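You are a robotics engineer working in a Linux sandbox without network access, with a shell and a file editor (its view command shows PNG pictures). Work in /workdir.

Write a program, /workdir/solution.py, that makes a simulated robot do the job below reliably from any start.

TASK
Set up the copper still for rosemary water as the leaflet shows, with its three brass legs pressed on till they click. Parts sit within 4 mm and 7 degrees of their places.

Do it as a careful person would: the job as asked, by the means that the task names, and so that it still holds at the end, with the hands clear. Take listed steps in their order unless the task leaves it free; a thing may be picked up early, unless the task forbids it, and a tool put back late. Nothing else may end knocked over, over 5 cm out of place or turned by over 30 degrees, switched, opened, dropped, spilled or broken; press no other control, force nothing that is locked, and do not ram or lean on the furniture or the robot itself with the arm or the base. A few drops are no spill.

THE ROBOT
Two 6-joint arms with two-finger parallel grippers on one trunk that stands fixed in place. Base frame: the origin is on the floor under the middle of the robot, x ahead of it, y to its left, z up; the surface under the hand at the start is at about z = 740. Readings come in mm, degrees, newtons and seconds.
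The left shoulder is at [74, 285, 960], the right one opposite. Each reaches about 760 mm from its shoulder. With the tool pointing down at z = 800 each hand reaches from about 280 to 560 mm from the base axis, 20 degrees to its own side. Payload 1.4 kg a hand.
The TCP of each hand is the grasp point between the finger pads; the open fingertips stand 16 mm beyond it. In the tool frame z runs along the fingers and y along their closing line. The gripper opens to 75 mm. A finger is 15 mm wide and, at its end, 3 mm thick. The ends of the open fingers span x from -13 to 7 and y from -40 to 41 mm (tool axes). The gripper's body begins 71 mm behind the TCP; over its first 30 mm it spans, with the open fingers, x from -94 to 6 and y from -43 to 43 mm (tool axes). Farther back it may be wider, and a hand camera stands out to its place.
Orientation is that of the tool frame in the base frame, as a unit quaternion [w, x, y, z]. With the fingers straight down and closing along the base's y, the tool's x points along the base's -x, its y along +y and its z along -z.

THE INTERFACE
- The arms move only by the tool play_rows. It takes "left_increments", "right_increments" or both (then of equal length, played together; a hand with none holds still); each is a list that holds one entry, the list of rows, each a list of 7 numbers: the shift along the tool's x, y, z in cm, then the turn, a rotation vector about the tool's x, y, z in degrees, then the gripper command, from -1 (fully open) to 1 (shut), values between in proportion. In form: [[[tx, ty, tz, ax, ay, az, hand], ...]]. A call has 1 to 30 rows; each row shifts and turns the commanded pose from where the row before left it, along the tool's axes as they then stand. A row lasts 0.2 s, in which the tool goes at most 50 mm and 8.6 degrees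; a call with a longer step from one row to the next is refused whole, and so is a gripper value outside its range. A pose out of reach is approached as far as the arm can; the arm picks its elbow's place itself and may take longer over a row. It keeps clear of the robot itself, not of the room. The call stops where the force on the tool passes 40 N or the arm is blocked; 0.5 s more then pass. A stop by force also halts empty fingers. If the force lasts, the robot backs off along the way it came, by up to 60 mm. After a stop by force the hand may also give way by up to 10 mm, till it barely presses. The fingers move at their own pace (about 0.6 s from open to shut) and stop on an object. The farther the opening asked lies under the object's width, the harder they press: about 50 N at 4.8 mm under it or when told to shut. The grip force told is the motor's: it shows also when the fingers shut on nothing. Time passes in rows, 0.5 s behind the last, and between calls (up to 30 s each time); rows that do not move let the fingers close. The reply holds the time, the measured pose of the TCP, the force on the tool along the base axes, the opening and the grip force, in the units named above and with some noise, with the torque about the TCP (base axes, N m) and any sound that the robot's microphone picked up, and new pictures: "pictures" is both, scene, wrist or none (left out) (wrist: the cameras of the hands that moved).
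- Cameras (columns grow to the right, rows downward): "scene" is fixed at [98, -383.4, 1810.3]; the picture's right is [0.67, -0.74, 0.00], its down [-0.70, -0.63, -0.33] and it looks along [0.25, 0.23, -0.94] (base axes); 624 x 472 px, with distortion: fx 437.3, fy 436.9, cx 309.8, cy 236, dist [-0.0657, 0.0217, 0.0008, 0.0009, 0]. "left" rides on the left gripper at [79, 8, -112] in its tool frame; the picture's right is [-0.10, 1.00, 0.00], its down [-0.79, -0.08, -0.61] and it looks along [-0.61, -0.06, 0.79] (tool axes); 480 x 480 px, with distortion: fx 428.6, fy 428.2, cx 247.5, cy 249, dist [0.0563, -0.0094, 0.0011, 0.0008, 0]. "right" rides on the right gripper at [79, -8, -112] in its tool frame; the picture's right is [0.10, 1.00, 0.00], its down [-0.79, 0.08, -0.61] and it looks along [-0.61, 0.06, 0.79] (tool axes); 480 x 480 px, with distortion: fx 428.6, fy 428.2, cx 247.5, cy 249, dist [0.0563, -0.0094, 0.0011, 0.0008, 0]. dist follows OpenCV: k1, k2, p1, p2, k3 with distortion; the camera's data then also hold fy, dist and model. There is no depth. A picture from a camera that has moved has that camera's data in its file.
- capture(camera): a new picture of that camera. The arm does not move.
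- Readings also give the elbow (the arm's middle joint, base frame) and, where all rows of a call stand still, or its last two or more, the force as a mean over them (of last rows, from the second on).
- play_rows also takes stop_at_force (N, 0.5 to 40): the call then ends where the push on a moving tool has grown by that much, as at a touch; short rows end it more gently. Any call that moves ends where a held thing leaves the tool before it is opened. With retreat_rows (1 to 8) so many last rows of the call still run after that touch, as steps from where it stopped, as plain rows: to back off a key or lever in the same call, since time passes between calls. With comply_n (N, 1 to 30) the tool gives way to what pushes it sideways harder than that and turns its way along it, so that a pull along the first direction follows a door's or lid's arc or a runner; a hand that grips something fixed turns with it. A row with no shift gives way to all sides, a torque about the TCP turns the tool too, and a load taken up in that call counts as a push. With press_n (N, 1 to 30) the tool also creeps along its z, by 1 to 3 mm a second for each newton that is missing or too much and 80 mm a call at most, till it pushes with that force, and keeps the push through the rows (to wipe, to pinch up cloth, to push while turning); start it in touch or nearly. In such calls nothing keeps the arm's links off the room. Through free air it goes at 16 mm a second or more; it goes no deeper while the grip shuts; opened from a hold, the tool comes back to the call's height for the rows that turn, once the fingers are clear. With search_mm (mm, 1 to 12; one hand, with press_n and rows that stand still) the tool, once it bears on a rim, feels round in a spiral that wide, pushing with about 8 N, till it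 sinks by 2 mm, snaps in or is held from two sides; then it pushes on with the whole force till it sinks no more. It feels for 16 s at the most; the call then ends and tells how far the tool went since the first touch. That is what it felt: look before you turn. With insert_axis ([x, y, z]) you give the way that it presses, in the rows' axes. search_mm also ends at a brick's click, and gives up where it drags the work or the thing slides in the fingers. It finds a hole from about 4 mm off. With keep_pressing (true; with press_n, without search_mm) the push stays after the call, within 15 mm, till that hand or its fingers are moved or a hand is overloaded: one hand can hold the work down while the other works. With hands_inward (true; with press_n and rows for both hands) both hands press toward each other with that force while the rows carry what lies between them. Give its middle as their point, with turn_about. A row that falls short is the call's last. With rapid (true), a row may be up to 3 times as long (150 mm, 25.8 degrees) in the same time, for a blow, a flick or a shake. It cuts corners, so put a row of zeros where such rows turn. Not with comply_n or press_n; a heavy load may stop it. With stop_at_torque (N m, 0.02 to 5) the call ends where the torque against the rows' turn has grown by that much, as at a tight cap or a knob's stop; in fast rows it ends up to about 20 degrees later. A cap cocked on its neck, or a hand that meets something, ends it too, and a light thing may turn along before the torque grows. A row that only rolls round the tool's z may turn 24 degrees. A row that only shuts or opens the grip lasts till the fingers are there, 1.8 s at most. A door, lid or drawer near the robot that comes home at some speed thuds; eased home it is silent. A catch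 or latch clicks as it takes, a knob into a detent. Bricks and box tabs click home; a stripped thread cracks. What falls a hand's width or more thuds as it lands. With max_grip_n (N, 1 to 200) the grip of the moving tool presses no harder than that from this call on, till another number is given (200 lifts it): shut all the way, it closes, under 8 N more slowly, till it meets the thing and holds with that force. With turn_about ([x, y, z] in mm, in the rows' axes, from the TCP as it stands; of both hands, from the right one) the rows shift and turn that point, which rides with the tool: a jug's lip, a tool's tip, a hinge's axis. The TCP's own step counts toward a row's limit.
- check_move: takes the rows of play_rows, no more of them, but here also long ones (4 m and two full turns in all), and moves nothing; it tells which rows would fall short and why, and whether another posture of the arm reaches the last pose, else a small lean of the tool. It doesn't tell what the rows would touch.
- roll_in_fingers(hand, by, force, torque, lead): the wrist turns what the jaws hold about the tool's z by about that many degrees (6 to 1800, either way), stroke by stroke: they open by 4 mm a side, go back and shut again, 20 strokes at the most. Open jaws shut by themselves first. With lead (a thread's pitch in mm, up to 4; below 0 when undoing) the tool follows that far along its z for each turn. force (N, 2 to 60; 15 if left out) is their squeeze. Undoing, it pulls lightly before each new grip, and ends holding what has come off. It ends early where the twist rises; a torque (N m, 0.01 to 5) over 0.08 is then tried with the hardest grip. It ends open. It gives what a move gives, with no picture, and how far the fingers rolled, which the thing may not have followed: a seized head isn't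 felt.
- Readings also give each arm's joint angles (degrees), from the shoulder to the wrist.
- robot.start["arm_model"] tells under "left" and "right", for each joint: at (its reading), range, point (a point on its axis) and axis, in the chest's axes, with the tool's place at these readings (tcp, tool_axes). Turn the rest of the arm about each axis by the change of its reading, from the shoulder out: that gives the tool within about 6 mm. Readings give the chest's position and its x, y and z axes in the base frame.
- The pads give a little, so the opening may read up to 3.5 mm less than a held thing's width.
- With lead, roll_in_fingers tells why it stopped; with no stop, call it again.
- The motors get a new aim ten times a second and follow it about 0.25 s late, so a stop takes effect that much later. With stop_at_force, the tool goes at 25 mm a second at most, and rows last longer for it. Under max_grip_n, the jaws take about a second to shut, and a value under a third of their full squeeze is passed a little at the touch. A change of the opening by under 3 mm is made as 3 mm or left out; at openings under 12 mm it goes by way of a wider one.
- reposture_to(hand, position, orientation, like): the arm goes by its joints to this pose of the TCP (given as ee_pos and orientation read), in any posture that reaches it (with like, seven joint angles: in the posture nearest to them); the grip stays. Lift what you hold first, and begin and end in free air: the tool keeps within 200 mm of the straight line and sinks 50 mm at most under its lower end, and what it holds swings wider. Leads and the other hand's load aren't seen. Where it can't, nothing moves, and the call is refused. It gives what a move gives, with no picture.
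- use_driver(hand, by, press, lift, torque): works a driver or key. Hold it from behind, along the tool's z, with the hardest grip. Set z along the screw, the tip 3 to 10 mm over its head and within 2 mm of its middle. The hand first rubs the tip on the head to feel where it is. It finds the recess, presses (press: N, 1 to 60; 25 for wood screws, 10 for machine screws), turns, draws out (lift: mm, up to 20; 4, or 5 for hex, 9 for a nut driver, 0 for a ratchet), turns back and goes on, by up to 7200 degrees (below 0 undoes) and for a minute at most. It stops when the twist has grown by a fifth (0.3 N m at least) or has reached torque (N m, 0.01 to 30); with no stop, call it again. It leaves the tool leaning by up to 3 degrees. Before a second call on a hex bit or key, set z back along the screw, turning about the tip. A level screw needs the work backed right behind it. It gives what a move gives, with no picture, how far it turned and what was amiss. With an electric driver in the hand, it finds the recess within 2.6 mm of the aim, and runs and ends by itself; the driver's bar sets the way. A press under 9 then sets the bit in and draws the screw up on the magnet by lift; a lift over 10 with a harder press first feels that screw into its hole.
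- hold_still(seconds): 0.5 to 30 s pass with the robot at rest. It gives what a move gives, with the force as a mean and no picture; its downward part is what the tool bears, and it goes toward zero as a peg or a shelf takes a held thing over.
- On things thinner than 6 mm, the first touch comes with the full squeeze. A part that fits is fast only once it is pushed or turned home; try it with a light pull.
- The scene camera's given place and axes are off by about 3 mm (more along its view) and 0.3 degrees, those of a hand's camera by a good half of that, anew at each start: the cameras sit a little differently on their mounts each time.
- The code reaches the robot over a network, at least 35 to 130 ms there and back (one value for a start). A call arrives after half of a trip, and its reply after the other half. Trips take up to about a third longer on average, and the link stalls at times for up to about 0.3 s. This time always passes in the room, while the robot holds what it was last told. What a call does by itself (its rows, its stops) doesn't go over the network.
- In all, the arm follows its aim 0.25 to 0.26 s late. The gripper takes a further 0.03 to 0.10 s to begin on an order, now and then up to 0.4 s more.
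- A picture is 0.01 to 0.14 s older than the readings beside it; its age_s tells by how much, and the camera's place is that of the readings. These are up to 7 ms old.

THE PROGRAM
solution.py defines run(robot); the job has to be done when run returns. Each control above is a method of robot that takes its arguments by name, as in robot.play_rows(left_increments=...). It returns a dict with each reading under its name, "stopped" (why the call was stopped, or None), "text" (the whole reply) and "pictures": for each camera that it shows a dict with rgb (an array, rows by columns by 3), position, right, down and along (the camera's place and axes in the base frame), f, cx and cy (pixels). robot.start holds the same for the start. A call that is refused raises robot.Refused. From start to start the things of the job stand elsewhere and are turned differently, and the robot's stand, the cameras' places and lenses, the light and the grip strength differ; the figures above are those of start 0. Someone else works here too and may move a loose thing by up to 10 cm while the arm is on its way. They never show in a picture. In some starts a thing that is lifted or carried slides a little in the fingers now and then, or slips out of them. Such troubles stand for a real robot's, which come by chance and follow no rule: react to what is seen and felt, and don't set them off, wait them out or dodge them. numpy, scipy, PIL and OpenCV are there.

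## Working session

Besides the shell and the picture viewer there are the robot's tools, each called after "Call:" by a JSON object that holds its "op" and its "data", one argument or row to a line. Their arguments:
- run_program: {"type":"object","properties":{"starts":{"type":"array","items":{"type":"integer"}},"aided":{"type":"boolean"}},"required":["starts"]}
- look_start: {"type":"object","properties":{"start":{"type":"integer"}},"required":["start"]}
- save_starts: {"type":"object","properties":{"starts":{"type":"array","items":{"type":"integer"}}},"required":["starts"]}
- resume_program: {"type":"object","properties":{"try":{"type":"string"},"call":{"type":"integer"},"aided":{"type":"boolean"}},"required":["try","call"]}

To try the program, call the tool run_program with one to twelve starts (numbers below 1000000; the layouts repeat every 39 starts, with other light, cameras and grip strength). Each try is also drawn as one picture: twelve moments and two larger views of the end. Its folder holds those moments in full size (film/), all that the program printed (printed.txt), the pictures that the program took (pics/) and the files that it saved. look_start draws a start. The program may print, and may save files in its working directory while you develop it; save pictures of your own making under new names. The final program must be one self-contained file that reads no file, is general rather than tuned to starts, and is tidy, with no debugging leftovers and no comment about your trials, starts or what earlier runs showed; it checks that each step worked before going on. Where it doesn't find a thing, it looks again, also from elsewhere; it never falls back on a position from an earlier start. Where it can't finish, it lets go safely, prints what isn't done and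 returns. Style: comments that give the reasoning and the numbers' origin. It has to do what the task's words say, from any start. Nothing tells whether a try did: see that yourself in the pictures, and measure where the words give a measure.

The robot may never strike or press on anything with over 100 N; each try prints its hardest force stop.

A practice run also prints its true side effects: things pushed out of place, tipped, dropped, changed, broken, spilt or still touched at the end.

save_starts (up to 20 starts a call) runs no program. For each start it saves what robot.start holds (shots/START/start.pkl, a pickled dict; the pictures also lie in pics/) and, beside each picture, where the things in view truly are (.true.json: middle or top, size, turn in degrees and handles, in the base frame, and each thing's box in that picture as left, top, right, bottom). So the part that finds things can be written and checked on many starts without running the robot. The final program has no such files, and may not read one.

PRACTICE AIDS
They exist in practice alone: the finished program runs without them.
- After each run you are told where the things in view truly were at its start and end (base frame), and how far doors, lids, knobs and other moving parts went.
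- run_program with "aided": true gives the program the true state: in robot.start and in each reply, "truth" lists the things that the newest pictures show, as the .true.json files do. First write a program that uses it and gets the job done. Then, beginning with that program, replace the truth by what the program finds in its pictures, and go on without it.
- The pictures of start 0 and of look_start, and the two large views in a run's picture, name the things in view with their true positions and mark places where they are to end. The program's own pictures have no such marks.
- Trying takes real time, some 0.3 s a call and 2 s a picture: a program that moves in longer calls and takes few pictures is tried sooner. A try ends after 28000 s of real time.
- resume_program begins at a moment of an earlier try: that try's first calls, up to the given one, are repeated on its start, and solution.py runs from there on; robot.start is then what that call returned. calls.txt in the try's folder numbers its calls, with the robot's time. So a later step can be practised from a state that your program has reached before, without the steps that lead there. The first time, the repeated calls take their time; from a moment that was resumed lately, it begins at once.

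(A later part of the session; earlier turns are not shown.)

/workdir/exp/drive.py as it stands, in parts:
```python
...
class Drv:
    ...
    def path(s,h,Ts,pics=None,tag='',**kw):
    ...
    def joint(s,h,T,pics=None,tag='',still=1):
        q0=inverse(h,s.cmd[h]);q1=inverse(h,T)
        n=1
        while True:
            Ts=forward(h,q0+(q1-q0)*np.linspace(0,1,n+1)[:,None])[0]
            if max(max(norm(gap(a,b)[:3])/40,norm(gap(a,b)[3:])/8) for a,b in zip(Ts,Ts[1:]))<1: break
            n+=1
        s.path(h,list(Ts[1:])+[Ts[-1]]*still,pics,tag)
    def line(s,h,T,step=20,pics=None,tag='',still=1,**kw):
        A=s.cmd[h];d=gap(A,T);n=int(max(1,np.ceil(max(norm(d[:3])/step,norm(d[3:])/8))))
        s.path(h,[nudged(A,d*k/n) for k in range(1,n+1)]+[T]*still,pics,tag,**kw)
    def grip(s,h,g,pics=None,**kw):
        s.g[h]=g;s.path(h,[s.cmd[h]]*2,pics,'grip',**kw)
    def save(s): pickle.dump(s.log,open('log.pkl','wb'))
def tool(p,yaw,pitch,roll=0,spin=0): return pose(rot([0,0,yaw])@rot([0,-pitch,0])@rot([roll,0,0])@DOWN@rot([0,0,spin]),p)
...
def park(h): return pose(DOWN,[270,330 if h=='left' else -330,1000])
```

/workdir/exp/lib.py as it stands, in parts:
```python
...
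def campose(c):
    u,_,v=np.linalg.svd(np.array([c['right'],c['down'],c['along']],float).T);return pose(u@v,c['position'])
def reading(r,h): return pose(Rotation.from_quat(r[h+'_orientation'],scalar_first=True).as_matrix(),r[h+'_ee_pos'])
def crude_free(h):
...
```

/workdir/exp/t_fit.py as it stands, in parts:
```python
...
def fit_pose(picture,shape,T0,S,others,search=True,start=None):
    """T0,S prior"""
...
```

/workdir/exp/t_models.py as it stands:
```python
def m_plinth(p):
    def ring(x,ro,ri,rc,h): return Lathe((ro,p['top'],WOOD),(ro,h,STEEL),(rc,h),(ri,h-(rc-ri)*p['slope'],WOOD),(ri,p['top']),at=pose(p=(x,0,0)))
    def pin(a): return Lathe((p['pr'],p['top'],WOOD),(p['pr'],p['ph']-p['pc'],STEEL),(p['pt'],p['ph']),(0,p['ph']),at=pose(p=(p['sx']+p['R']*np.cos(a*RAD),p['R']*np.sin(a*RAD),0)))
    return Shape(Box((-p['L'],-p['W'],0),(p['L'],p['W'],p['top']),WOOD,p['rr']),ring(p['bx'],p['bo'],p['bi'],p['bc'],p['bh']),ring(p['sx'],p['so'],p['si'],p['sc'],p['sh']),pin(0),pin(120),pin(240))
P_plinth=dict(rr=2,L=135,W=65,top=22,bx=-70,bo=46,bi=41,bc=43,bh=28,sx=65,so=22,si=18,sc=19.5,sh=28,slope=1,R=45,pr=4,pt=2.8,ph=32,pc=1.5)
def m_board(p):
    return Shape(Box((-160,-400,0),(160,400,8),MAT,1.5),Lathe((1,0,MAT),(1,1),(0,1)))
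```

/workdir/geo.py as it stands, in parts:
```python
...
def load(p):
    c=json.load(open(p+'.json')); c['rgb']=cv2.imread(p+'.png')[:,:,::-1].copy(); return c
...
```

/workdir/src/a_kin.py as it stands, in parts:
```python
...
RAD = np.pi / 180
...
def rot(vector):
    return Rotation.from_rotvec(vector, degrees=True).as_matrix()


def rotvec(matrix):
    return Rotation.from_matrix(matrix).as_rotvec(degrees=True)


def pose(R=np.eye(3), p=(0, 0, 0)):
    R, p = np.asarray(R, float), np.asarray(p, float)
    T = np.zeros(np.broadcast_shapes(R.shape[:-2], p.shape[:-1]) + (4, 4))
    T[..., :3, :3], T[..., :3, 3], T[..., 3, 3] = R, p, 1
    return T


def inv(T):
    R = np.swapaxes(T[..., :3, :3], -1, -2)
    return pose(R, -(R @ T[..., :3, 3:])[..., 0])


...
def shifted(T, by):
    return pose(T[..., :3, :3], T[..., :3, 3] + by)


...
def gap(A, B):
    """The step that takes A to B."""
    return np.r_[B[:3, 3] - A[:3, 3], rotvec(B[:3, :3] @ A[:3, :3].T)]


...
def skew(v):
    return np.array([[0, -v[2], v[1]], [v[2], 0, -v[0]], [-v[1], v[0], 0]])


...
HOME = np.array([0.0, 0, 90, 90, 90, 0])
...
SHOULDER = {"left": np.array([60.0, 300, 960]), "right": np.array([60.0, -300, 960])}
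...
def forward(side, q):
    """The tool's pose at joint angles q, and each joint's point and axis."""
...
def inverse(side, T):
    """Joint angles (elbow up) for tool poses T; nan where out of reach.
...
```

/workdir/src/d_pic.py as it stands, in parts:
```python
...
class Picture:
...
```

```bash
cd /workdir; cat >> exp/t_models.py <<'E'
P_plinth=dict(rr=2.8,L=135.0,W=64.7,top=19.7,bx=-68.3,bo=45.5,bi=41.1,bc=42.4,bh=26.8,sx=65.8,so=21.5,si=17.9,sc=18.8,sh=26.9,slope=2.3,R=46.0,pr=3.5,pt=2.9,ph=32.0,pc=1.6)
E
cat > exp/c3.py <<'E'
exec(open('/workdir/exp/lib.py').read())
bd=m_board(0);sh=m_plinth(P_plinth)
for run in sys.argv[1:]:
  out=[]
  for l in [l for l in pickle.load(open(run+'/log.pkl','rb')) if l['tag'] in('cal','small')]:
    h=l['h'];c=l['r']['pictures'][h];pic=Picture(c,crude_free(h))
    pl=np.array([t for t in l['r']['truth'] if t['name']=='still plinth'][0]['centre'])
    C=campose(c);Tp=pose(rot([0,0,-90]),[pl[0],pl[1],748]);Tb=pose(p=[pl[0]-35,pl[1],740])
    S=np.diag([15,15,15,3,3,3.])**2
    F=fit_pose(pic,sh,inv(C)@Tp,S,[(bd,inv(C)@Tb)])
    F=fit_pose(pic,sh,inv(C)@Tp,S,[(bd,F.T@inv(Tp)@Tb)],False,F.T)
    Ct=Tp@inv(F.T)
    out.append(dict(h=h,tag=l['tag'],C=C,Ct=Ct,T=reading(l['r'],h),cmd=l['cmd'],q=F.quality,cov=np.linalg.inv(F.H+np.linalg.inv(S)),F=l['r'][h+'_force']))
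  pickle.dump(out,open(run+'/cams.pkl','wb'))
E
python3 exp/c3.py runs/006_start22 & python3 exp/c3.py runs/006_start15; wait
cat > exp/c4.py <<'E'
exec(open('/workdir/exp/lib.py').read())
for run in sys.argv[1:]:
  O=pickle.load(open(run+'/cams.pkl','rb'))
  for h in('left','right'):
    print(run,h);prev=None
    for o in [o for o in O if o['h']==h][:22]:
        M=inv(o['T'])@o['C'];Tt=o['Ct']@inv(M);q=inverse(h,o['T']);E=inv(o['T'])@Tt
        print(o['tag'][0],'%.2f'%o['q'],'q',q.round(),'base',gap(o['T'],Tt).round(1),'tool',np.r_[E[:3,3],rotvec(E[:3,:3])].round(1),'dq',(inverse(h,Tt)-q).round(1),'lag',(inverse(h,o['cmd'])-q).round(1))
E
python3 exp/c4.py runs/006_start22
```

```text
runs/006_start22 left
c 0.83 q [-19.  15. 100.  56. 116.  51.] base [-4.4  7.7 -0.7  0.6  2.1  2.2] tool [ 8.2 -2.  -2.8  0.6  0.8 -2.9] dq [ 1.1  0.1  0.1  1.4 -0.1 -1.3] lag [-0.4  0.7 -0.7 -0.4  0.5  0. ]
c 0.81 q [-37.  23.  83.  63. 103.  40.] base [-3.4  9.1 -2.1  0.9  1.7  2.3] tool [ 9.8 -1.4 -0.8  0.7  1.1 -2.7] dq [ 0.9 -0.2  0.7  1.1  0.  -1.4] lag [-0.1  1.3 -1.5  0.6 -0.5 -0.2]
c 0.82 q [-42.  41.  54.  79.  98. -71.] base [ 4.7  6.1 -2.1  1.5  1.5  2.4] tool [-7.2  3.4  1.  -1.8  0.3 -2.6] dq [ 0.9  1.7 -2.4  2.7 -0.2 -1.4] lag [-0.1  0.7 -0.3  0.4 -0.5 -0.3]
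c 0.81 q [-52.  29.  88.  49.  87. -37.] base [-0.6  8.1 -4.4  1.4  1.   2.3] tool [ 3.5  8.1  2.8 -1.6  1.1 -2.1] dq [ 0.6  0.2  0.6  1.1 -0.4 -1.7] lag [-0.1 -0.6 -0.2 -0.1 -0.5  0.3]
c 0.80 q [-28.  18.  98.  49. 114.  33.] base [-4.9  6.2 -2.4  1.   2.   1.8] tool [ 8.1 -1.5 -0.8  0.4  1.3 -2.5] dq [ 0.5  0.   0.4  1.2 -0.3 -1.4] lag [ 0.2 -1.1  0.6  0.4  0.5  0.5]
c 0.82 q [-64.  24.  79.  74.  69.  10.] base [-1.8  8.1 -2.7  1.1  0.1  2.3] tool [ 8.3 -0.5  2.9 -0.2  1.9 -1.8] dq [ 0.4 -0.1  1.   0.9 -0.5 -2.1] lag [ 0.   1.3 -2.   1.4 -0.6 -0.4]
s 0.81 q [-64.  24.  79.  74.  69.  10.] base [-1.3  8.5 -3.1  1.1  0.2  2.3] tool [ 8.5  0.   3.4 -0.1  1.9 -1.8] dq [ 0.5 -0.   1.   0.9 -0.4 -2. ] lag [-0.3  0.7 -1.4  0.9 -0.1 -0.5]
s 0.83 q [-64.  24.  81.  72.  68.   9.] base [-2.4  8.3 -2.9  1.2  0.2  2.3] tool [ 8.6 -1.   2.8 -0.2  2.  -1.7] dq [ 0.3  0.   0.9  1.1 -0.5 -2.1] lag [ 0.1  0.4 -0.5  0.1 -0.3 -0.4]
c 0.80 q [-35.  29.  88.  43. 111.  71.] base [-5.  10.  -5.   1.2  1.8  1.9] tool [ 8.7 -8.6 -0.6  1.1  1.  -2.4] dq [ 0.6 -0.3  1.2  0.9 -0.4 -1.4] lag [-0.1  1.1 -0.4  0.1  0.4  0.2]
c 0.82 q [-49.  31.  62.  74.  94.   4.] base [-0.8  7.6 -1.9  1.5  1.5  2.2] tool [ 6.8  3.9  0.1 -0.2  1.9 -2.4] dq [ 0.7  0.5 -0.4  1.9 -0.2 -1.5] lag [-0.2  0.7  0.   0.1 -0.6 -0.3]
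c 0.85 q [-40.  42.  57.  76. 106.  10.] base [-1.8  7.  -1.4  1.6  1.4  2.2] tool [ 6.6  3.1 -0.3 -0.2  1.5 -2.6] dq [ 0.6  0.3  0.   1.4 -0.4 -1.7] lag [ 0.1  1.4 -1.3  0.9  0.5  0.6]
c 0.84 q [-54.  44.  51.  78.  90. -11.] base [-1.   6.8 -2.6  1.6  1.   2.3] tool [ 5.6  4.4  1.9 -0.7  1.8 -2.2] dq [ 0.5  0.4  0.1  1.4 -0.3 -1.7] lag [ 0.1  1.  -0.9  0.7 -0.6 -0.1]
c 0.83 q [-44.  24.  93.  46.  94. -40.] base [-2.   6.  -3.3  1.3  1.4  1.9] tool [ 2.8  6.3  1.4 -1.6  1.  -2. ] dq [ 0.4  0.3  0.   1.5 -0.4 -1.5] lag [ 0.4 -1.1  0.3  0.1  0.6 -0.4]
c 0.84 q [-45.  -3. 117.  45.  91.  21.] base [-4.4  9.5 -2.1  1.   1.5  2.2] tool [10.6 -0.1 -1.6  0.2  1.8 -2.2] dq [ 0.8 -0.4  0.5  1.6 -0.2 -1.4] lag [-0.1 -1.   0.7 -0.3 -0.3  0.5]
s 0.84 q [-45.  -3. 117.  45.  91.  21.] base [-4.5  9.  -1.9  1.   1.3  2.1] tool [10.  -0.5 -1.7  0.1  1.7 -2.1] dq [ 0.6 -0.4  0.5  1.6 -0.3 -1.4] lag [ 0.2  0.3 -0.6  0.4  0.1  0.5]
s 0.82 q [-45.  -2. 116.  45.  91.  21.] base [-4.9  8.4 -2.2  1.   1.3  2. ] tool [ 9.9 -1.1 -1.3  0.1  1.7 -1.9] dq [ 0.5 -0.4  0.6  1.4 -0.4 -1.4] lag [ 0.3  0.6 -0.8  0.6  0.5  0.4]
c 0.83 q [-56.   9. 101.  50.  84.   3.] base [-3.6  8.5 -3.8  1.2  1.   2. ] tool [ 9.9  1.2  0.8 -0.4  1.8 -1.8] dq [ 0.3 -0.3  1.   1.  -0.4 -1.6] lag [-0.1  0.7 -0.4  0.6 -0.5 -0.3]
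c 0.82 q [-54.  36.  77.  59.  76.  -8.] base [-2.7  7.  -3.8  0.9  0.5  1.9] tool [ 7.4  2.3  3.2 -0.6  1.4 -1.5] dq [ 0.3 -0.1  1.1  0.5 -0.3 -1.6] lag [ 0.1  0.9 -1.   0.9 -0.7 -0.5]
c 0.82 q [-51.   3. 121.  31.  85. -15.] base [-3.8  8.1 -4.2  1.1  1.1  1.8] tool [ 8.8  4.6  0.1 -1.1  1.4 -1.5] dq [ 0.3 -0.3  0.9  1.1 -0.6 -1.4] lag [ 0.4 -1.   0.6 -0.3  0.6 -0.2]
c 0.83 q [-54.  30.  82.  54.  83. -40.] base [-0.   7.9 -4.1  1.2  0.9  2.2] tool [ 2.7  8.   2.8 -1.5  1.  -2. ] dq [ 0.6  0.1  0.7  0.9 -0.4 -1.6] lag [-0.3  0.9 -0.8  0.8 -0.5 -0.3]
c 0.82 q [-53.  34.  78.  58.  83. -20.] base [-2.4  7.3 -3.7  1.2  0.8  2. ] tool [ 6.7  4.6  2.6 -1.   1.4 -1.8] dq [ 0.4 -0.   0.9  0.8 -0.3 -1.7] lag [ 0.2  0.7 -0.6  0.6 -0.4  0.4]
c 0.82 q [-62.  34.  70.  76.  73. -26.] base [-0.7  6.3 -4.3  1.1  0.   2.3] tool [ 4.9  3.5  4.8 -1.2  1.3 -1.9] dq [ 0.4  0.1  1.   0.5 -0.5 -2. ] lag [-0.1 -0.1 -2.3  1.2 -0.3 -0.3]
runs/006_start22 right
c 0.82 q [39. 21. 79. 79. 90.  2.] base [ 3.4 -2.9 -4.6 -1.1  2.1 -1.9] tool [-0.9 -4.3  4.6 -0.4  2.3  1.9] dq [-1.1  2.4 -1.9  1.8 -0.4  0.8] lag [-0.   0.8 -0.6  0.2  0.5  0.3]
c 0.84 q [ 55.  14.  89.  77. 107.   6.] base [ 3.3 -4.3 -6.2 -1.6  1.5 -1.9] tool [ 1.5 -3.2  7.5 -0.1  2.7  1.2] dq [-1.3  2.  -0.8  1.1 -0.3  0.6] lag [-0.  -0.7  0.3 -0.3  0.8  0.4]
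c 0.83 q [ 18.   9. 118.  39.  76.  13.] base [ 0.6 -1.4 -4.2 -0.4  2.7 -1.4] tool [ 0.3 -2.6  3.6  0.4  2.2  2.1] dq [-0.5  2.3 -1.8  1.8 -0.2  1. ] lag [-0.3 -0.8  0.5 -0.7 -0.7  0.2]
c 0.82 q [ 47.   9.  99.  68. 102.  -5.] base [ 1.9 -3.2 -6.  -1.3  1.8 -1.8] tool [ 1.6 -2.2  6.5 -0.6  2.5  1.4] dq [-1.1  2.2 -1.   1.2 -0.4  0.8] lag [ 0.  -0.5 -0.6  0.5  0.5 -0.4]
c 0.66 q [   2.    5.  116.   53.   67. -104.] base [-4.5  2.6 -5.6  0.6  2.2 -1.6] tool [-1.8  4.7  5.7 -1.2 -0.8  2.4] dq [ 0.3  1.   0.1  0.3 -0.5  2.1] lag [-0.4 -0.3  0.2 -0.5 -0.8 -0.5]
c 0.70 q [ 23.   9. 111.  52.  85. -79.] base [-3.8 -2.5 -7.  -0.1  1.9 -1.9] tool [ 2.4  5.1  6.2 -1.6 -0.   2.1] dq [-0.4  1.2  0.1  0.4 -0.4  1.5] lag [ 0.1  0.5 -0.4  0.1  0.5  0.2]
s 0.70 q [ 24.   9. 111.  53.  85. -79.] base [-3.4 -2.5 -7.4 -0.2  2.1 -1.8] tool [ 2.4  4.7  6.6 -1.8 -0.   2.1] dq [-0.4  1.4 -0.2  0.6 -0.4  1.5] lag [ 0.4 -1.2  1.  -0.   0.9  0.7]
s 0.71 q [ 24.   8. 113.  52.  85. -78.] base [-3.6 -2.8 -7.4 -0.2  2.  -1.8] tool [ 2.7  4.9  6.6 -1.8  0.   2.1] dq [-0.5  1.3 -0.   0.5 -0.4  1.4] lag [ 0.1 -0.8  0.6 -0.5  0.7  0.1]
c 0.80 q [34. 36. 75. 67. 91. 11.] base [ 4.  -4.8 -4.9 -0.9  2.3 -1.9] tool [-1.7 -5.9  5.  -0.   2.4  1.9] dq [-1.2  2.8 -3.1  2.6 -0.5  0.7] lag [ 0.1  0.5 -0.7  0.6  0.6  0.6]
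c 0.80 q [  8. -27. 140.  47.  69. -45.] base [-2.4  2.6 -4.   0.2  2.7 -1.5] tool [ 1.2  3.5  3.9 -1.3  1.3  2.5] dq [ 0.6  2.  -0.5  0.4  0.2  2.3] lag [-0.4 -0.8  1.  -0.8 -0.7 -0.5]
c 0.79 q [ 58.  14. 106.  53. 112.  34.] base [ 5.1 -7.9 -7.2 -1.6  1.4 -1.7] tool [ 1.  -7.2  9.4  1.3  2.3  0.9] dq [-1.7  1.7 -0.4  0.8 -0.4  0. ] lag [ 0.2  1.3 -1.2  0.7  0.9  0.5]
c 0.82 q [ 38.  -2. 131.  25.  90. -20.] base [-0.  -3.9 -7.6 -1.   2.4 -1.2] tool [ 6.2 -1.   5.9 -0.9  2.3  1.4] dq [-0.9  2.3 -1.   1.2 -0.4  0.5] lag [-0.3 -0.6  0.5 -0.6 -0.7 -0.4]
c 0.81 q [  5.  -7. 126.  50.  70. -34.] base [-2.   2.2 -1.7  0.2  2.6 -1.7] tool [ 0.8  2.6  2.  -1.1  1.5  2.5] dq [ 0.2  1.7 -1.1  1.3 -0.   2.1] lag [-0.1 -0.3 -0.7  0.3 -0.7 -0.2]
c 0.81 q [ 13.  -7. 128.  40.  74. -12.] base [-0.4 -0.2 -2.9  0.1  2.7 -1.7] tool [ 1.5 -0.5  2.5 -0.5  1.9  2.4] dq [-0.4  2.1 -1.4  1.5 -0.2  1.5] lag [ 0.4  0.4  0.7 -0.7  0.6  0.5]
s 0.81 q [ 14.  -7. 128.  39.  74. -11.] base [-0.7 -0.4 -3.3 -0.1  2.7 -1.7] tool [ 2.  -0.7  2.6 -0.4  2.   2.5] dq [-0.4  2.1 -1.3  1.4 -0.1  1.5] lag [ 0.5 -0.4  0.9 -1.1  1.   0.8]
s 0.80 q [ 14.  -7. 128.  38.  74. -11.] base [-0.7  0.8 -3.4 -0.1  2.7 -1.5] tool [ 1.6  0.4  3.2 -0.4  2.1  2.2] dq [-0.1  2.2 -1.4  1.4 -0.1  1.5] lag [-0.1 -0.   0.7 -0.7  0.1  0.2]
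c 0.84 q [25. 18. 82. 79. 76. 12.] base [ 4.2 -1.4 -2.8 -0.8  2.6 -1.8] tool [-3.9 -2.9  2.1  0.2  2.2  2.5] dq [-0.8  2.8 -2.6  2.2 -0.3  1. ] lag [ 0.2  0.6 -0.7  0.6  0.8  0.5]
c 0.81 q [15. 28. 82. 71. 77.  8.] base [ 2.6  0.1 -2.3 -0.3  2.6 -1.7] tool [-2.7 -0.7  2.1 -0.1  2.1  2.2] dq [-0.4  2.8 -3.   2.5 -0.4  1.2] lag [-0.   0.9  0.  -0.1  0.4 -0.3]
c 0.81 q [ 48.   7. 108.  53. 102.  71.] base [ 4.1 -7.4 -8.1 -1.3  2.  -1.6] tool [-4.4 -6.3  8.9  2.4  1.1  1.2] dq [-1.6  1.8 -0.5  1.1 -0.5  0.1] lag [-0.1 -1.1  1.2 -0.9  0.9  0.3]
c 0.78 q [ 42.  31.  69.  82. 103. -23.] base [ 3.5 -3.6 -6.8 -0.7  2.1 -1.8] tool [ 0.9 -3.2  7.8 -1.8  1.9  1.2] dq [-1.2  2.6 -2.3  1.9 -0.9  0.5] lag [-0.3  0.8 -0.4  0.5  0.4 -0.2]
c 0.65 q [ 37.  18.  85.  70. 101. -76.] base [-5.2 -3.4 -8.2 -0.9  1.1 -1.6] tool [-0.1  7.3  7.2 -1.5  0.6  1.3] dq [0.1 0.4 1.2 0.  0.2 1.7] lag [-0.2 -1.1  0.9 -0.7 -0.5 -0.2]
c 0.81 q [ 15.  12. 111.  53.  68. -50.] base [-1.9  0.5 -3.6 -0.3  2.6 -1.5] tool [ 1.6  1.3  3.6 -1.6  1.   2.3] dq [-0.1  1.9 -1.2  1.4 -0.3  1.5] lag [-0.3 -1.   0.7 -0.6 -0.8  0.3]
```

```bash
cd /workdir; cat > exp/c5.py <<'E'
exec(open('/workdir/exp/lib.py').read())
def carry(a,b): 
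    M=np.eye(6);M[:3,3:]=-skew(b-a)*RAD;return M
def cols(h,o,kinds):
    q=inverse(h,o['T']);T,P,A=forward(h,q);tcp=T[:3,3];R=T[:3,:3];out={}
    jt=[carry(P[j],tcp)@np.r_[0,0,0,A[j]] for j in range(6)]
    lag=inverse(h,o['cmd'])-q
    masses=[(1.5,(P[1]+P[2])/2,1),(1.0,(P[2]+P[3])/2,2),(0.5,P[3],2),(0.4,P[4],3),(0.9,P[4]+R[:,2]*70,5)]
    for j in range(6):
        if 'off' in kinds: out[f'off{j+1}']=(jt[j],2)
        tau=sum(m*9.81e-3*np.cross(c-P[j],-Z)@A[j] for m,c,k in masses if k>=j)
        if 'flex' in kinds and j>0: out[f'flex{j+1}']=(jt[j]*tau,0.2 if j<3 else 1)
        if 'lash' in kinds: out[f'lash{j+1}']=(jt[j]*np.tanh(lag[j]/0.2),0.5)
        if 'gain' in kinds: out[f'gain{j+1}']=(jt[j]*(q[j]-HOME[j])/57,1)
    for k in range(6):
        e=np.eye(6)[k]
        if 'base' in kinds: out[f'base{k}']=(carry(SHOULDER[h],tcp)@e,10 if k<3 else 2)
        if 'mount' in kinds: out[f'mount{k}']=(carry(o['C'][:3,3],tcp)@np.r_[R@e[:3],R@e[3:]],1.5 if k<3 else 0.2)
        if 'tool' in kinds: out[f'tool{k}']=(np.r_[R@e[:3],R@e[3:]],3 if k<3 else 2)
        if 'world' in kinds: out[f'world{k}']=(e,5 if k<3 else 3)
    return out
for run in sys.argv[1:]:
  O=pickle.load(open(run+'/cams.pkl','rb'))
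  for h in('left','right'):
   print(run,h)
   for kinds in ('off mount','off mount base','off mount base flex','off mount base flex tool','off mount base flex lash','off mount base flex lash gain','off mount flex world','off mount base flex lash gain world tool'):
    As=[];ys=[]
    for o in [o for o in O if o['h']==h]:
        c=cols(h,o,kinds);A=np.array([v[0] for v in c.values()]).T;sd=np.array([v[1] for v in c.values()])
        M=inv(o['T'])@o['C'];Tt=o['Ct']@inv(M);As.append(A);ys.append(gap(o['T'],Tt))
    As=np.array(As);ys=np.array(ys);W=1/np.array([.7,.7,.7,.15,.15,.15])
    A=(As*W[:,None]).reshape(-1,len(sd));x=np.linalg.solve(A.T@A+np.diag(sd**-2.),A.T@(ys*W).ravel())
    print('  ',kinds.ljust(42),np.sqrt(((ys-As@x)**2).mean(0)))
    if kinds in('off mount base flex lash',): print('      ',' '.join(f'{k}={v:.2f}' for k,v in zip(c,x)))
E
python3 exp/c5.py runs/006_start22 runs/006_start15
```

```text
runs/006_start22 left
   off mount                                  [0.94 0.96 1.57 0.14 0.2  0.18]
   off mount base                             [0.76 0.73 0.77 0.14 0.16 0.13]
   off mount base flex                        [0.76 0.67 0.72 0.09 0.16 0.13]
   off mount base flex tool                   [0.76 0.67 0.72 0.09 0.16 0.13]
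   off mount base flex lash                   [0.63 0.54 0.56 0.08 0.15 0.11]
       off1=0.09 lash1=-0.15 off2=0.74 flex2=0.04 lash2=-0.06 off3=0.86 flex3=-0.04 lash3=-0.01 off4=0.51 flex4=0.64 lash4=-0.01 off5=0.26 flex5=0.44 lash5=-0.07 off6=-2.18 flex6=0.00 lash6=-0.03 base0=3.74 mount0=0.45 base1=4.36 mount1=-1.52 base2=0.79 mount2=-0.79 base3=-0.09 mount3=0.07 base4=-1.22 mount4=0.00 base5=0.09 mount5=0.04
   off mount base flex lash gain              [0.65 0.5  0.49 0.08 0.13 0.11]
   off mount flex world                       [0.76 0.65 1.1  0.09 0.16 0.14]
   off mount base flex lash gain world tool   [0.63 0.49 0.5  0.08 0.13 0.11]
runs/006_start22 right
   off mount                                  [1.21 1.41 1.31 0.16 0.21 0.13]
   off mount base                             [0.89 0.75 0.8  0.16 0.21 0.13]
   off mount base flex                        [0.79 0.69 0.79 0.15 0.21 0.13]
   off mount base flex tool                   [0.8  0.69 0.8  0.15 0.21 0.13]
   off mount base flex lash                   [0.8  0.54 0.75 0.12 0.21 0.08]
       off1=-0.32 lash1=-0.17 off2=0.24 flex2=0.04 lash2=-0.04 off3=0.45 flex3=0.04 lash3=-0.01 off4=1.34 flex4=0.56 lash4=-0.05 off5=-0.98 flex5=0.44 lash5=-0.09 off6=1.27 flex6=0.00 lash6=-0.04 base0=7.61 mount0=-2.85 base1=0.20 mount1=0.94 base2=-1.00 mount2=1.04 base3=-0.25 mount3=0.19 base4=-0.63 mount4=0.09 base5=-0.32 mount5=-0.02
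   off mount base flex lash gain              [0.79 0.54 0.75 0.12 0.2  0.09]
   off mount flex world                       [0.85 0.73 0.96 0.15 0.21 0.12]
   off mount base flex lash gain world tool   [0.82 0.55 0.67 0.12 0.2  0.08]
runs/006_start15 left
   off mount                                  [0.73 1.01 1.28 0.11 0.11 0.16]
   off mount base                             [0.66 0.92 0.72 0.11 0.11 0.15]
   off mount base flex                        [0.66 0.88 0.66 0.09 0.11 0.15]
   off mount base flex tool                   [0.66 0.88 0.66 0.09 0.11 0.15]
   off mount base flex lash                   [0.47 0.52 0.49 0.08 0.09 0.08]
       off1=-0.04 lash1=-0.18 off2=0.39 flex2=0.05 lash2=-0.05 off3=-0.10 flex3=0.13 lash3=-0.00 off4=0.01 flex4=0.31 lash4=-0.02 off5=-0.22 flex5=0.91 lash5=-0.08 off6=1.95 flex6=-0.00 lash6=-0.05 base0=3.74 mount0=1.53 base1=-0.67 mount1=0.11 base2=-0.30 mount2=-0.79 base3=-0.10 mount3=-0.06 base4=-1.18 mount4=-0.17 base5=-0.04 mount5=0.02
   off mount base flex lash gain              [0.46 0.52 0.47 0.08 0.09 0.08]
   off mount flex world                       [0.61 0.86 0.98 0.09 0.12 0.15]
   off mount base flex lash gain world tool   [0.46 0.52 0.44 0.07 0.09 0.08]
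runs/006_start15 right
   off mount                                  [1.13 1.59 1.54 0.17 0.18 0.16]
   off mount base                             [0.61 0.83 0.87 0.15 0.16 0.13]
   off mount base flex                        [0.56 0.85 0.84 0.13 0.15 0.13]
   off mount base flex tool                   [0.56 0.85 0.84 0.13 0.15 0.13]
   off mount base flex lash                   [0.47 0.58 0.7  0.11 0.14 0.1 ]
       off1=-0.20 lash1=-0.17 off2=0.46 flex2=0.05 lash2=-0.07 off3=-0.78 flex3=0.25 lash3=-0.00 off4=1.08 flex4=0.24 lash4=-0.02 off5=-2.33 flex5=0.98 lash5=-0.06 off6=-1.77 flex6=-0.00 lash6=-0.03 base0=7.27 mount0=2.45 base1=-1.20 mount1=-1.23 base2=1.18 mount2=-1.32 base3=-0.18 mount3=-0.07 base4=-1.08 mount4=-0.12 base5=-0.20 mount5=0.02
   off mount base flex lash gain              [0.41 0.58 0.7  0.12 0.14 0.1 ]
   off mount flex world                       [0.73 0.94 0.92 0.13 0.16 0.13]
   off mount base flex lash gain world tool   [0.45 0.56 0.63 0.12 0.14 0.1 ]
```

```bash
cd /workdir; cat src/a_kin.py exp/drive.py > solution.py; cat >> solution.py <<'E'
def run(robot):
    D=Drv(robot)
    for h in ('left','right'): D.joint(h,park(h))
    # right camera looks level at the left gripper
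    D.joint('right',tool([330,-170,1020],60,50))
    for g in (-1,1):
        D.grip('left',g)
        for spin in (-100,-55,-10,35,80,125) if g<0 else (-55,35):
            T=tool([400,60,960],-35,10,0,spin-10)
            print(spin,inverse('left',T))
            D.joint('left',T);D.path('right',[D.cmd['right']],'both','gripper')
    for g in (0.6,0.2,-0.3): D.grip('left',g,'wrist'); print(g,D.r['left_gripper_width'])
    D.joint('left',park('left'));D.joint('right',park('right'))
    h='right'
    def show(tag):
        T=reading(D.r,h);print(tag,T[:3,3],'cmd-meas',gap(T,D.cmd[h]),'lag',inverse(h,D.cmd[h])-inverse(h,T),D.r[h+'_force'],D.r[h+'_moment'],D.r['stopped'],D.r['t'])
    D.grip(h,1,'wrist')
    D.joint(h,tool([493,-40,820],30,20));show('above')
    D.line(h,tool([493,-40,790],30,20),step=5);show('near')
    for i in range(12):
        D.line(h,shifted(D.cmd[h],[0,0,-3]),still=3);show('down')
    D.line(h,tool([493,-40,810],30,20),step=5);show('up')
    D.line(h,tool([493,-40,760],30,20),step=5,stop_at_force=5);show('stopf');print(D.r['text'])
    for i in range(3): D.path(h,[D.cmd[h]]*3);show('still')
    D.line(h,tool([493,-40,810],30,20),step=5);show('up')
    D.line(h,tool([493,-40,830],30,20),step=5);show('up')
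    T=tool([493,-40,840],30,20)
    D.r=robot.reposture_to(hand=h,position=T[:3,3].tolist(),orientation=Rotation.from_matrix(T[:3,:3]).as_quat(scalar_first=True).tolist());D.cmd[h]=T;show('repost');print(D.r['text'])
    D.line(h,tool([493,-40,820],30,20),step=5);show('down')
    D.line(h,tool([493,-40,840],30,20),step=5);show('up')
    D.line(h,tool([493,-40,795],30,20),step=5);show('down')
    D.r=robot.play_rows(right_increments=[[[0,0,0,0,0,0,1]]*10],press_n=20,insert_axis=(D.cmd[h][:3,:3].T@-Z).tolist());show('press');print(D.r['text'])
    for i in range(2): D.path(h,[D.cmd[h]]*3);show('still')
    D.line(h,tool([493,-40,840],30,20),step=5);show('up')
    D.save()
E
```

```text
(no output)
```

Call:
{"op": "run_program", "data": {
  "starts": [15]
}}

```text
start 15: the program ran to its end; ended at 95 s after 56 calls; force stops 0; side effects: none; picture: runs/007_start15/film.png
truly, at the start (base frame, mm): still plinth middle [493.0, -40.0, 764.0], turned -90.0 degrees; copper boiler middle [553.0, 182.0, 783.0], turned -90.0 degrees; red seal middle [438.0, 185.0, 753.0], turned -90.0 degrees; copper column middle [574.0, 353.0, 779.0], turned -179.0 degrees; herb basket middle [346.0, 192.0, 780.0], turned -90.0 degrees; red seal middle [393.0, 290.0, 753.0], turned 164.0 degrees; copper dome middle [490.0, 315.0, 779.0], turned 164.0 degrees; blue bottle middle [323.0, -221.0, 775.0], turned -180.0 degrees; drip cone middle [334.0, -468.0, 756.0], turned -66.0 degrees; cooler cradle middle [589.0, -277.0, 756.0], turned -92.0 degrees; copper cooler middle [616.0, -426.0, 778.0], turned 158.0 degrees; copper coil middle [541.0, -470.0, 787.0], turned 176.0 degrees; arched pipe middle [353.0, -40.0, 785.0], turned -90.0 degrees; dial thermometer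 middle [484.0, -403.0, 763.0], turned 156.0 degrees; brass leg middle [433.0, -230.0, 798.0], turned -90.0 degrees; brass leg middle [433.0, -276.0, 798.0], turned -90.0 degrees
truly, at the end (base frame, mm): still plinth middle [493.0, -40.0, 764.0], turned -90.0 degrees; copper boiler middle [553.0, 182.0, 783.0], turned -90.0 degrees; red seal middle [438.0, 185.0, 753.0], turned -90.0 degrees; copper column middle [574.0, 353.0, 779.0], turned -179.0 degrees; herb basket middle [346.0, 192.0, 780.0], turned -90.0 degrees; red seal middle [393.0, 290.0, 753.0], turned 164.0 degrees; copper dome middle [490.0, 315.0, 779.0], turned 164.0 degrees; blue bottle middle [323.0, -221.0, 775.0], turned -180.0 degrees; drip cone middle [334.0, -468.0, 756.0], turned -66.0 degrees; cooler cradle middle [589.0, -277.0, 756.0], turned -92.0 degrees; copper cooler middle [616.0, -426.0, 778.0], turned 158.0 degrees; copper coil middle [541.0, -470.0, 787.0], turned 176.0 degrees; arched pipe middle [353.0, -40.0, 785.0], turned -90.0 degrees; dial thermometer middle [484.0, -403.0, 763.0], turned 156.0 degrees; brass leg middle [433.0, -230.0, 798.0], turned -90.0 degrees; brass leg middle [433.0, -276.0, 798.0], turned -90.0 degrees
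 49.0
left_finger_force: 0.2
left_joint angles: [-6.4, -3.2, 0.0, 103.3, 79.7, 90.6, -6.9]
left_elbow: [65.0, 301.2, 1224.1]
right_ee_pos: [490.3, -41.3, 827.2]
right_orientation: [0.158, -0.257, 0.952, 0.043]
right_force: [0.1, -0.8, -1.8]
right_moment: [0.04, -0.03, 0.02]
right_gripper_width: 0.0
right_finger_force: 38.5
right_joint angles: [31.0, 49.7, 0.0, 68.2, 43.2, 90.1, 0.7]
right_elbow: [249.9, -186.1, 1131.0]
chest position: [0.1, -0.1, 959.9]
chest axes: [[1.0, 0.0, 0.0], [0.0, 1.0, 0.0], [0.0, 0.0, 1.0]]
down [492.3 -39.9 821.8] cmd-meas [ 0.7  -0.1  -1.8  -0.03 -0.2  -0.27] lag [ 0.    0.1   0.26 -0.53  0.21  0.21] [1.7, 0.9, 0.8] [0.01, 0.01, 0.02] None 83.8
up [491.1 -40.8 828.3] cmd-meas [ 1.9   0.8  11.7   0.37 -0.82 -0.23] lag [ 0.01 -1.13 -0.55  0.78  0.18  0.19] [-0.6, -0.7, -2.1] [0.08, 0.01, 0.0] None 85.4
down [494.7 -38.7 805.3] cmd-meas [ -1.7   -1.3  -10.3   -0.42   0.41  -0.3 ] lag [ 0.04  0.91  0.69 -1.02  0.26  0.27] [-0.3, 0.3, 1.4] [-0.01, 0.07, 0.01] None 87.9
press [496.2 -37.6 786.7] cmd-meas [-3.2  -2.4   8.3  -0.36  0.54 -0.17] lag [-0.03 -1.09 -0.08  1.82  0.08  0.12] [-3.6, -3.5, 15.0] [-0.05, 0.21, 0.01] None 90.5
t: 90.5
left_ee_pos: [271.9, 330.8, 999.1]
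left_orientation: [0.001, 0.004, 1.0, 0.005]
left_force: [-0.2, -0.1, -0.2]
left_mean force: [0.1, 0.08, -0.03]
left_moment: [0.03, 0.01, 0.01]
left_gripper_width: 49.0
left_finger_force: 0.0
left_joint angles: [-6.4, -3.2, 0.0, 103.3, 79.7, 90.6, -6.9]
left_elbow: [65.0, 301.2, 1224.1]
right_ee_pos: [496.2, -37.6, 786.7]
right_orientation: [0.173, -0.256, 0.95, 0.047]
right_force: [-3.6, -3.5, 15.0]
right_mean force: [-1.32, -1.13, 9.16]
right_moment: [-0.05, 0.21, 0.01]
right_gripper_width: 0.0
right_finger_force: 38.7
right_joint angles: [31.0, 52.8, 0.0, 72.4, 34.0, 90.2, 0.8]
right_elbow: [257.3, -180.8, 1119.0]
right joints allow a turn about the tool's z of: [120.0, -120.0]
chest position: [-0.2, -0.1, 959.9]
chest axes: [[1.0, 0.0, 0.0003], [0.0, 1.0, 0.0], [-0.0003, 0.0, 1.0]]
still [496.2 -37.6 786.7] cmd-meas [-3.2  -2.4   8.3  -0.36  0.54 -0.17] lag [-0.03 -1.09 -0.08  1.82  0.08  0.12] [-3.7, -2.0, 15.2] [-0.13, 0.23, -0.01] None 91.7
still [496.2 -37.6 786.7] cmd-meas [-3.2  -2.4   8.3  -0.36  0.54 -0.17] lag [-0.03 -1.09 -0.08  1.82  0.08  0.12] [-3.6, -2.2, 15.4] [-0.08, 0.24, 0.03] None 92.8
up [496.2 -37.4 789.6] cmd-meas [-3.2  -2.6  50.4  -0.5   0.62 -0.18] lag [-0.02 -4.02 -4.69  9.5   0.16  0.11] [-1.0, -0.7, 0.8] [0.08, -0.04, 0.02] None 95.4
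```

```bash
cd /workdir; grep -v -E "^(left_|right_[a-zA-Z ]*:|chest|t:)" runs/007_start15/printed.txt | cut -c1-260;  python3 - <<'E'
import pickle,cv2,numpy as np
L=[l for l in pickle.load(open('runs/007_start15/log.pkl','rb')) if l['tag']=='gripper']
ims=[np.clip(l['r']['pictures']['right']['rgb'][::-1,::-1,::-1]*1.6,0,255).astype(np.uint8) for l in L]
cv2.imwrite('v/o.png',np.vstack([np.hstack(ims[:4]),np.hstack(ims[4:])]))
E
```

```text
-100 [ -28.91   19.92   87.05   63.08   91.06 -104.  ]
-55 [-29.61  27.63  74.76  67.65  90.94 -59.69]
-10 [-33.2   33.1   65.51  71.4   90.31 -18.23]
35 [-37.71  32.77  66.08  71.16  89.53  22.33]
80 [-41.09  26.89  76.    67.16  88.94  64.  ]
125 [-41.41  19.19  88.18  62.69  88.89 108.69]
-55 [-29.61  27.63  74.76  67.65  90.94 -59.69]
35 [-37.71  32.77  66.08  71.16  89.53  22.33]
0.6 14.9
0.2 30.1
-0.3 49.0
above [489.8 -41.6 824.3] cmd-meas [ 3.2   1.6  -4.3   0.16 -0.39 -0.37] lag [ 0.    0.78 -0.35 -0.85  0.18  0.32] [-1.3, -1.9, 0.5] [0.03, 0.1, 0.07] None 50.6
near [494.2 -39.1 798.8] cmd-meas [-1.2  -0.9  -8.8  -0.38  0.31 -0.42] lag [ 0.05  0.85  0.45 -0.85  0.32  0.39] [-0.5, -0.3, 1.7] [-0.05, 0.04, 0.04] None 52.8
down [494.5 -38.9 795.5] cmd-meas [-1.5  -1.1  -8.5  -0.38  0.31 -0.42] lag [ 0.05  0.76  0.56 -0.86  0.32  0.38] [0.6, -0.6, 2.1] [-0.04, 0.05, 0.02] None 54.2
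down [494.1 -39.2 792.7] cmd-meas [-1.1  -0.8  -8.7  -0.38  0.31 -0.42] lag [ 0.06  0.91  0.33 -0.78  0.32  0.39] [-0.8, -0.6, 1.7] [0.0, 0.07, 0.0] None 55.5
down [493.  -39.2 789.8] cmd-meas [ 0.   -0.8  -8.8  -0.37  0.19 -0.31] lag [ 0.    1.06  0.09 -0.79  0.31  0.23] [-0.4, -0.1, 1.2] [-0.02, 0.02, 0.04] None 56.9
down [493.5 -38.9 788.8] cmd-meas [ -0.5   -1.1  -10.8   -0.38   0.31  -0.42] lag [-0.01  1.21  0.26 -1.02  0.29  0.33] [-1.0, -1.4, 3.7] [0.0, 0.1, 0.04] None 58.2
down [493.7 -39.3 788.5] cmd-meas [ -0.7   -0.7  -13.5   -0.38   0.31  -0.42] lag [ 0.04  1.49  0.4  -1.43  0.31  0.38] [-1.5, -0.7, 4.9] [-0.03, 0.06, 0.01] None 59.6
down [493.8 -39.3 788.4] cmd-meas [ -0.8   -0.7  -16.4   -0.38   0.31  -0.42] lag [ 0.05  1.76  0.59 -1.9   0.31  0.38] [-1.5, -0.6, 6.2] [-0.02, 0.13, 0.06] None 61.0
down [493.8 -39.7 788.2] cmd-meas [ -0.8   -0.3  -19.2   -0.38   0.31  -0.42] lag [ 0.09  2.1   0.64 -2.28  0.33  0.42] [-1.7, -1.4, 6.8] [-0.03, 0.07, -0.02] None 62.3
down [493.9 -39.7 788. ] cmd-meas [ -0.9   -0.3  -22.    -0.38   0.31  -0.42] lag [ 0.1   2.38  0.81 -2.72  0.33  0.42] [-2.0, -0.3, 7.8] [-0.02, 0.1, 0.03] None 63.7
down [493.9 -39.7 787.8] cmd-meas [ -0.9   -0.3  -24.8   -0.39   0.3   -0.31] lag [ 0.1   2.68  0.92 -3.13  0.31  0.32] [-2.2, -1.2, 9.1] [-0.02, 0.11, 0.03] None 65.0
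down [493.8 -39.2 787.7] cmd-meas [ -0.8   -0.8  -27.7   -0.39   0.3   -0.31] lag [ 0.04  2.95  1.11 -3.6   0.29  0.27] [-1.3, -0.8, 9.0] [-0.04, 0.14, 0.03] None 66.4
down [493.9 -39.4 787.5] cmd-meas [ -0.9   -0.6  -30.5   -0.39   0.3   -0.31] lag [ 0.07  3.27  1.21 -4.01  0.3   0.29] [-2.7, -1.9, 10.6] [-0.1, 0.14, 0.04] None 67.8
down [493.9 -39.4 787.3] cmd-meas [ -0.9   -0.6  -33.3   -0.39   0.3   -0.31] lag [ 0.07  3.58  1.3  -4.42  0.3   0.29] [-3.2, -2.3, 11.5] [-0.04, 0.14, 0.02] None 69.2
up [489.  -41.8 796.5] cmd-meas [ 4.    1.8  13.5   0.54 -1.38 -0.34] lag [ 0.03 -1.47 -0.27  0.28  0.35  0.27] [0.6, 0.7, -1.2] [0.02, -0.04, 0.05] None 72.4
STOP stopped in row 9 (right hand): the force on the tool changed by as much as was asked; the commanded pose now lies on the row's line, as far along as the tool got
stopf [494.3 -38.6 789.7] cmd-meas [0. 0. 0. 0. 0. 0.] lag [0. 0. 0. 0. 0. 0.] [-0.4, 0.1, 1.6] [-0.02, -0.01, -0.03] stopped in row 9 (right hand): the force on the tool changed by as much as was asked; the commanded pose now lies on the row's line, as far al
right_ee_pos: [494.3, -38.6, 789.7]
right_gripper_width: 0.0
right_finger_force: 38.7
right joints allow a turn about the tool's z of: [120.0, -120.0]
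stopped in row 9 (right hand): the force on the tool changed by as much as was asked; the commanded pose now lies on the row's line, as far along as the tool got
still [494.3 -38.6 789.7] cmd-meas [0. 0. 0. 0. 0. 0.] lag [0. 0. 0. 0. 0. 0.] [0.0, 0.8, 0.5] [-0.01, 0.02, -0.01] None 75.8
still [494.3 -38.6 789.7] cmd-meas [0. 0. 0. 0. 0. 0.] lag [0. 0. 0. 0. 0. 0.] [0.0, -0.6, 0.3] [-0.02, 0.01, 0.04] None 77.0
still [494.3 -38.6 789.7] cmd-meas [0. 0. 0. 0. 0. 0.] lag [0. 0. 0. 0. 0. 0.] [0.4, 0.5, 0.5] [-0.05, -0.03, -0.02] None 78.1
up [489.5 -41.3 796.4] cmd-meas [ 3.5   1.3  13.6   0.31 -0.95 -0.36] lag [ 0.01 -1.18 -0.91  1.11  0.33  0.28] [-3.3, -2.0, -1.2] [0.11, -0.06, 0.01] None 79.9
up [489.6 -41.7 815.5] cmd-meas [ 3.4   1.7  14.5   0.57 -1.12 -0.23] lag [ 0.   -1.32 -0.8   0.87  0.16  0.19] [0.5, 0.2, -1.7] [0.06, -0.04, -0.01] None 81.5
repost [490.3 -41.3 827.2] cmd-meas [ 2.7   1.3  12.8   0.54 -1.01 -0.22] lag [-0.01 -1.22 -0.6   0.68  0.12  0.18] [0.1, -0.8, -1.8] [0.04, -0.03, 0.02] None 82.2
right_ee_pos: [490.3, -41.3, 827.2]
right_gripper_width: 0.0
right_finger_force: 38.5
down [492.3 -39.9 821.8] cmd-meas [ 0.7  -0.1  -1.8  -0.03 -0.2  -0.27] lag [ 0.    0.1   0.26 -0.53  0.21  0.21] [1.7, 0.9, 0.8] [0.01, 0.01, 0.02] None 83.8
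up [491.1 -40.8 828.3] cmd-meas [ 1.9   0.8  11.7   0.37 -0.82 -0.23] lag [ 0.01 -1.13 -0.55  0.78  0.18  0.19] [-0.6, -0.7, -2.1] [0.08, 0.01, 0.0] None 85.4
down [494.7 -38.7 805.3] cmd-meas [ -1.7   -1.3  -10.3   -0.42   0.41  -0.3 ] lag [ 0.04  0.91  0.69 -1.02  0.26  0.27] [-0.3, 0.3, 1.4] [-0.01, 0.07, 0.01] None 87.9
press [496.2 -37.6 786.7] cmd-meas [-3.2  -2.4   8.3  -0.36  0.54 -0.17] lag [-0.03 -1.09 -0.08  1.82  0.08  0.12] [-3.6, -3.5, 15.0] [-0.05, 0.21, 0.01] None 90.5
right_ee_pos: [496.2, -37.6, 786.7]
right_gripper_width: 0.0
right_finger_force: 38.7
right joints allow a turn about the tool's z of: [120.0, -120.0]
still [496.2 -37.6 786.7] cmd-meas [-3.2  -2.4   8.3  -0.36  0.54 -0.17] lag [-0.03 -1.09 -0.08  1.82  0.08  0.12] [-3.7, -2.0, 15.2] [-0.13, 0.23, -0.01] None 91.7
still [496.2 -37.6 786.7] cmd-meas [-3.2  -2.4   8.3  -0.36  0.54 -0.17] lag [-0.03 -1.09 -0.08  1.82  0.08  0.12] [-3.6, -2.2, 15.4] [-0.08, 0.24, 0.03] None 92.8
up [496.2 -37.4 789.6] cmd-meas [-3.2  -2.6  50.4  -0.5   0.62 -0.18] lag [-0.02 -4.02 -4.69  9.5   0.16  0.11] [-1.0, -0.7, 0.8] [0.08, -0.04, 0.02] None 95.4
```

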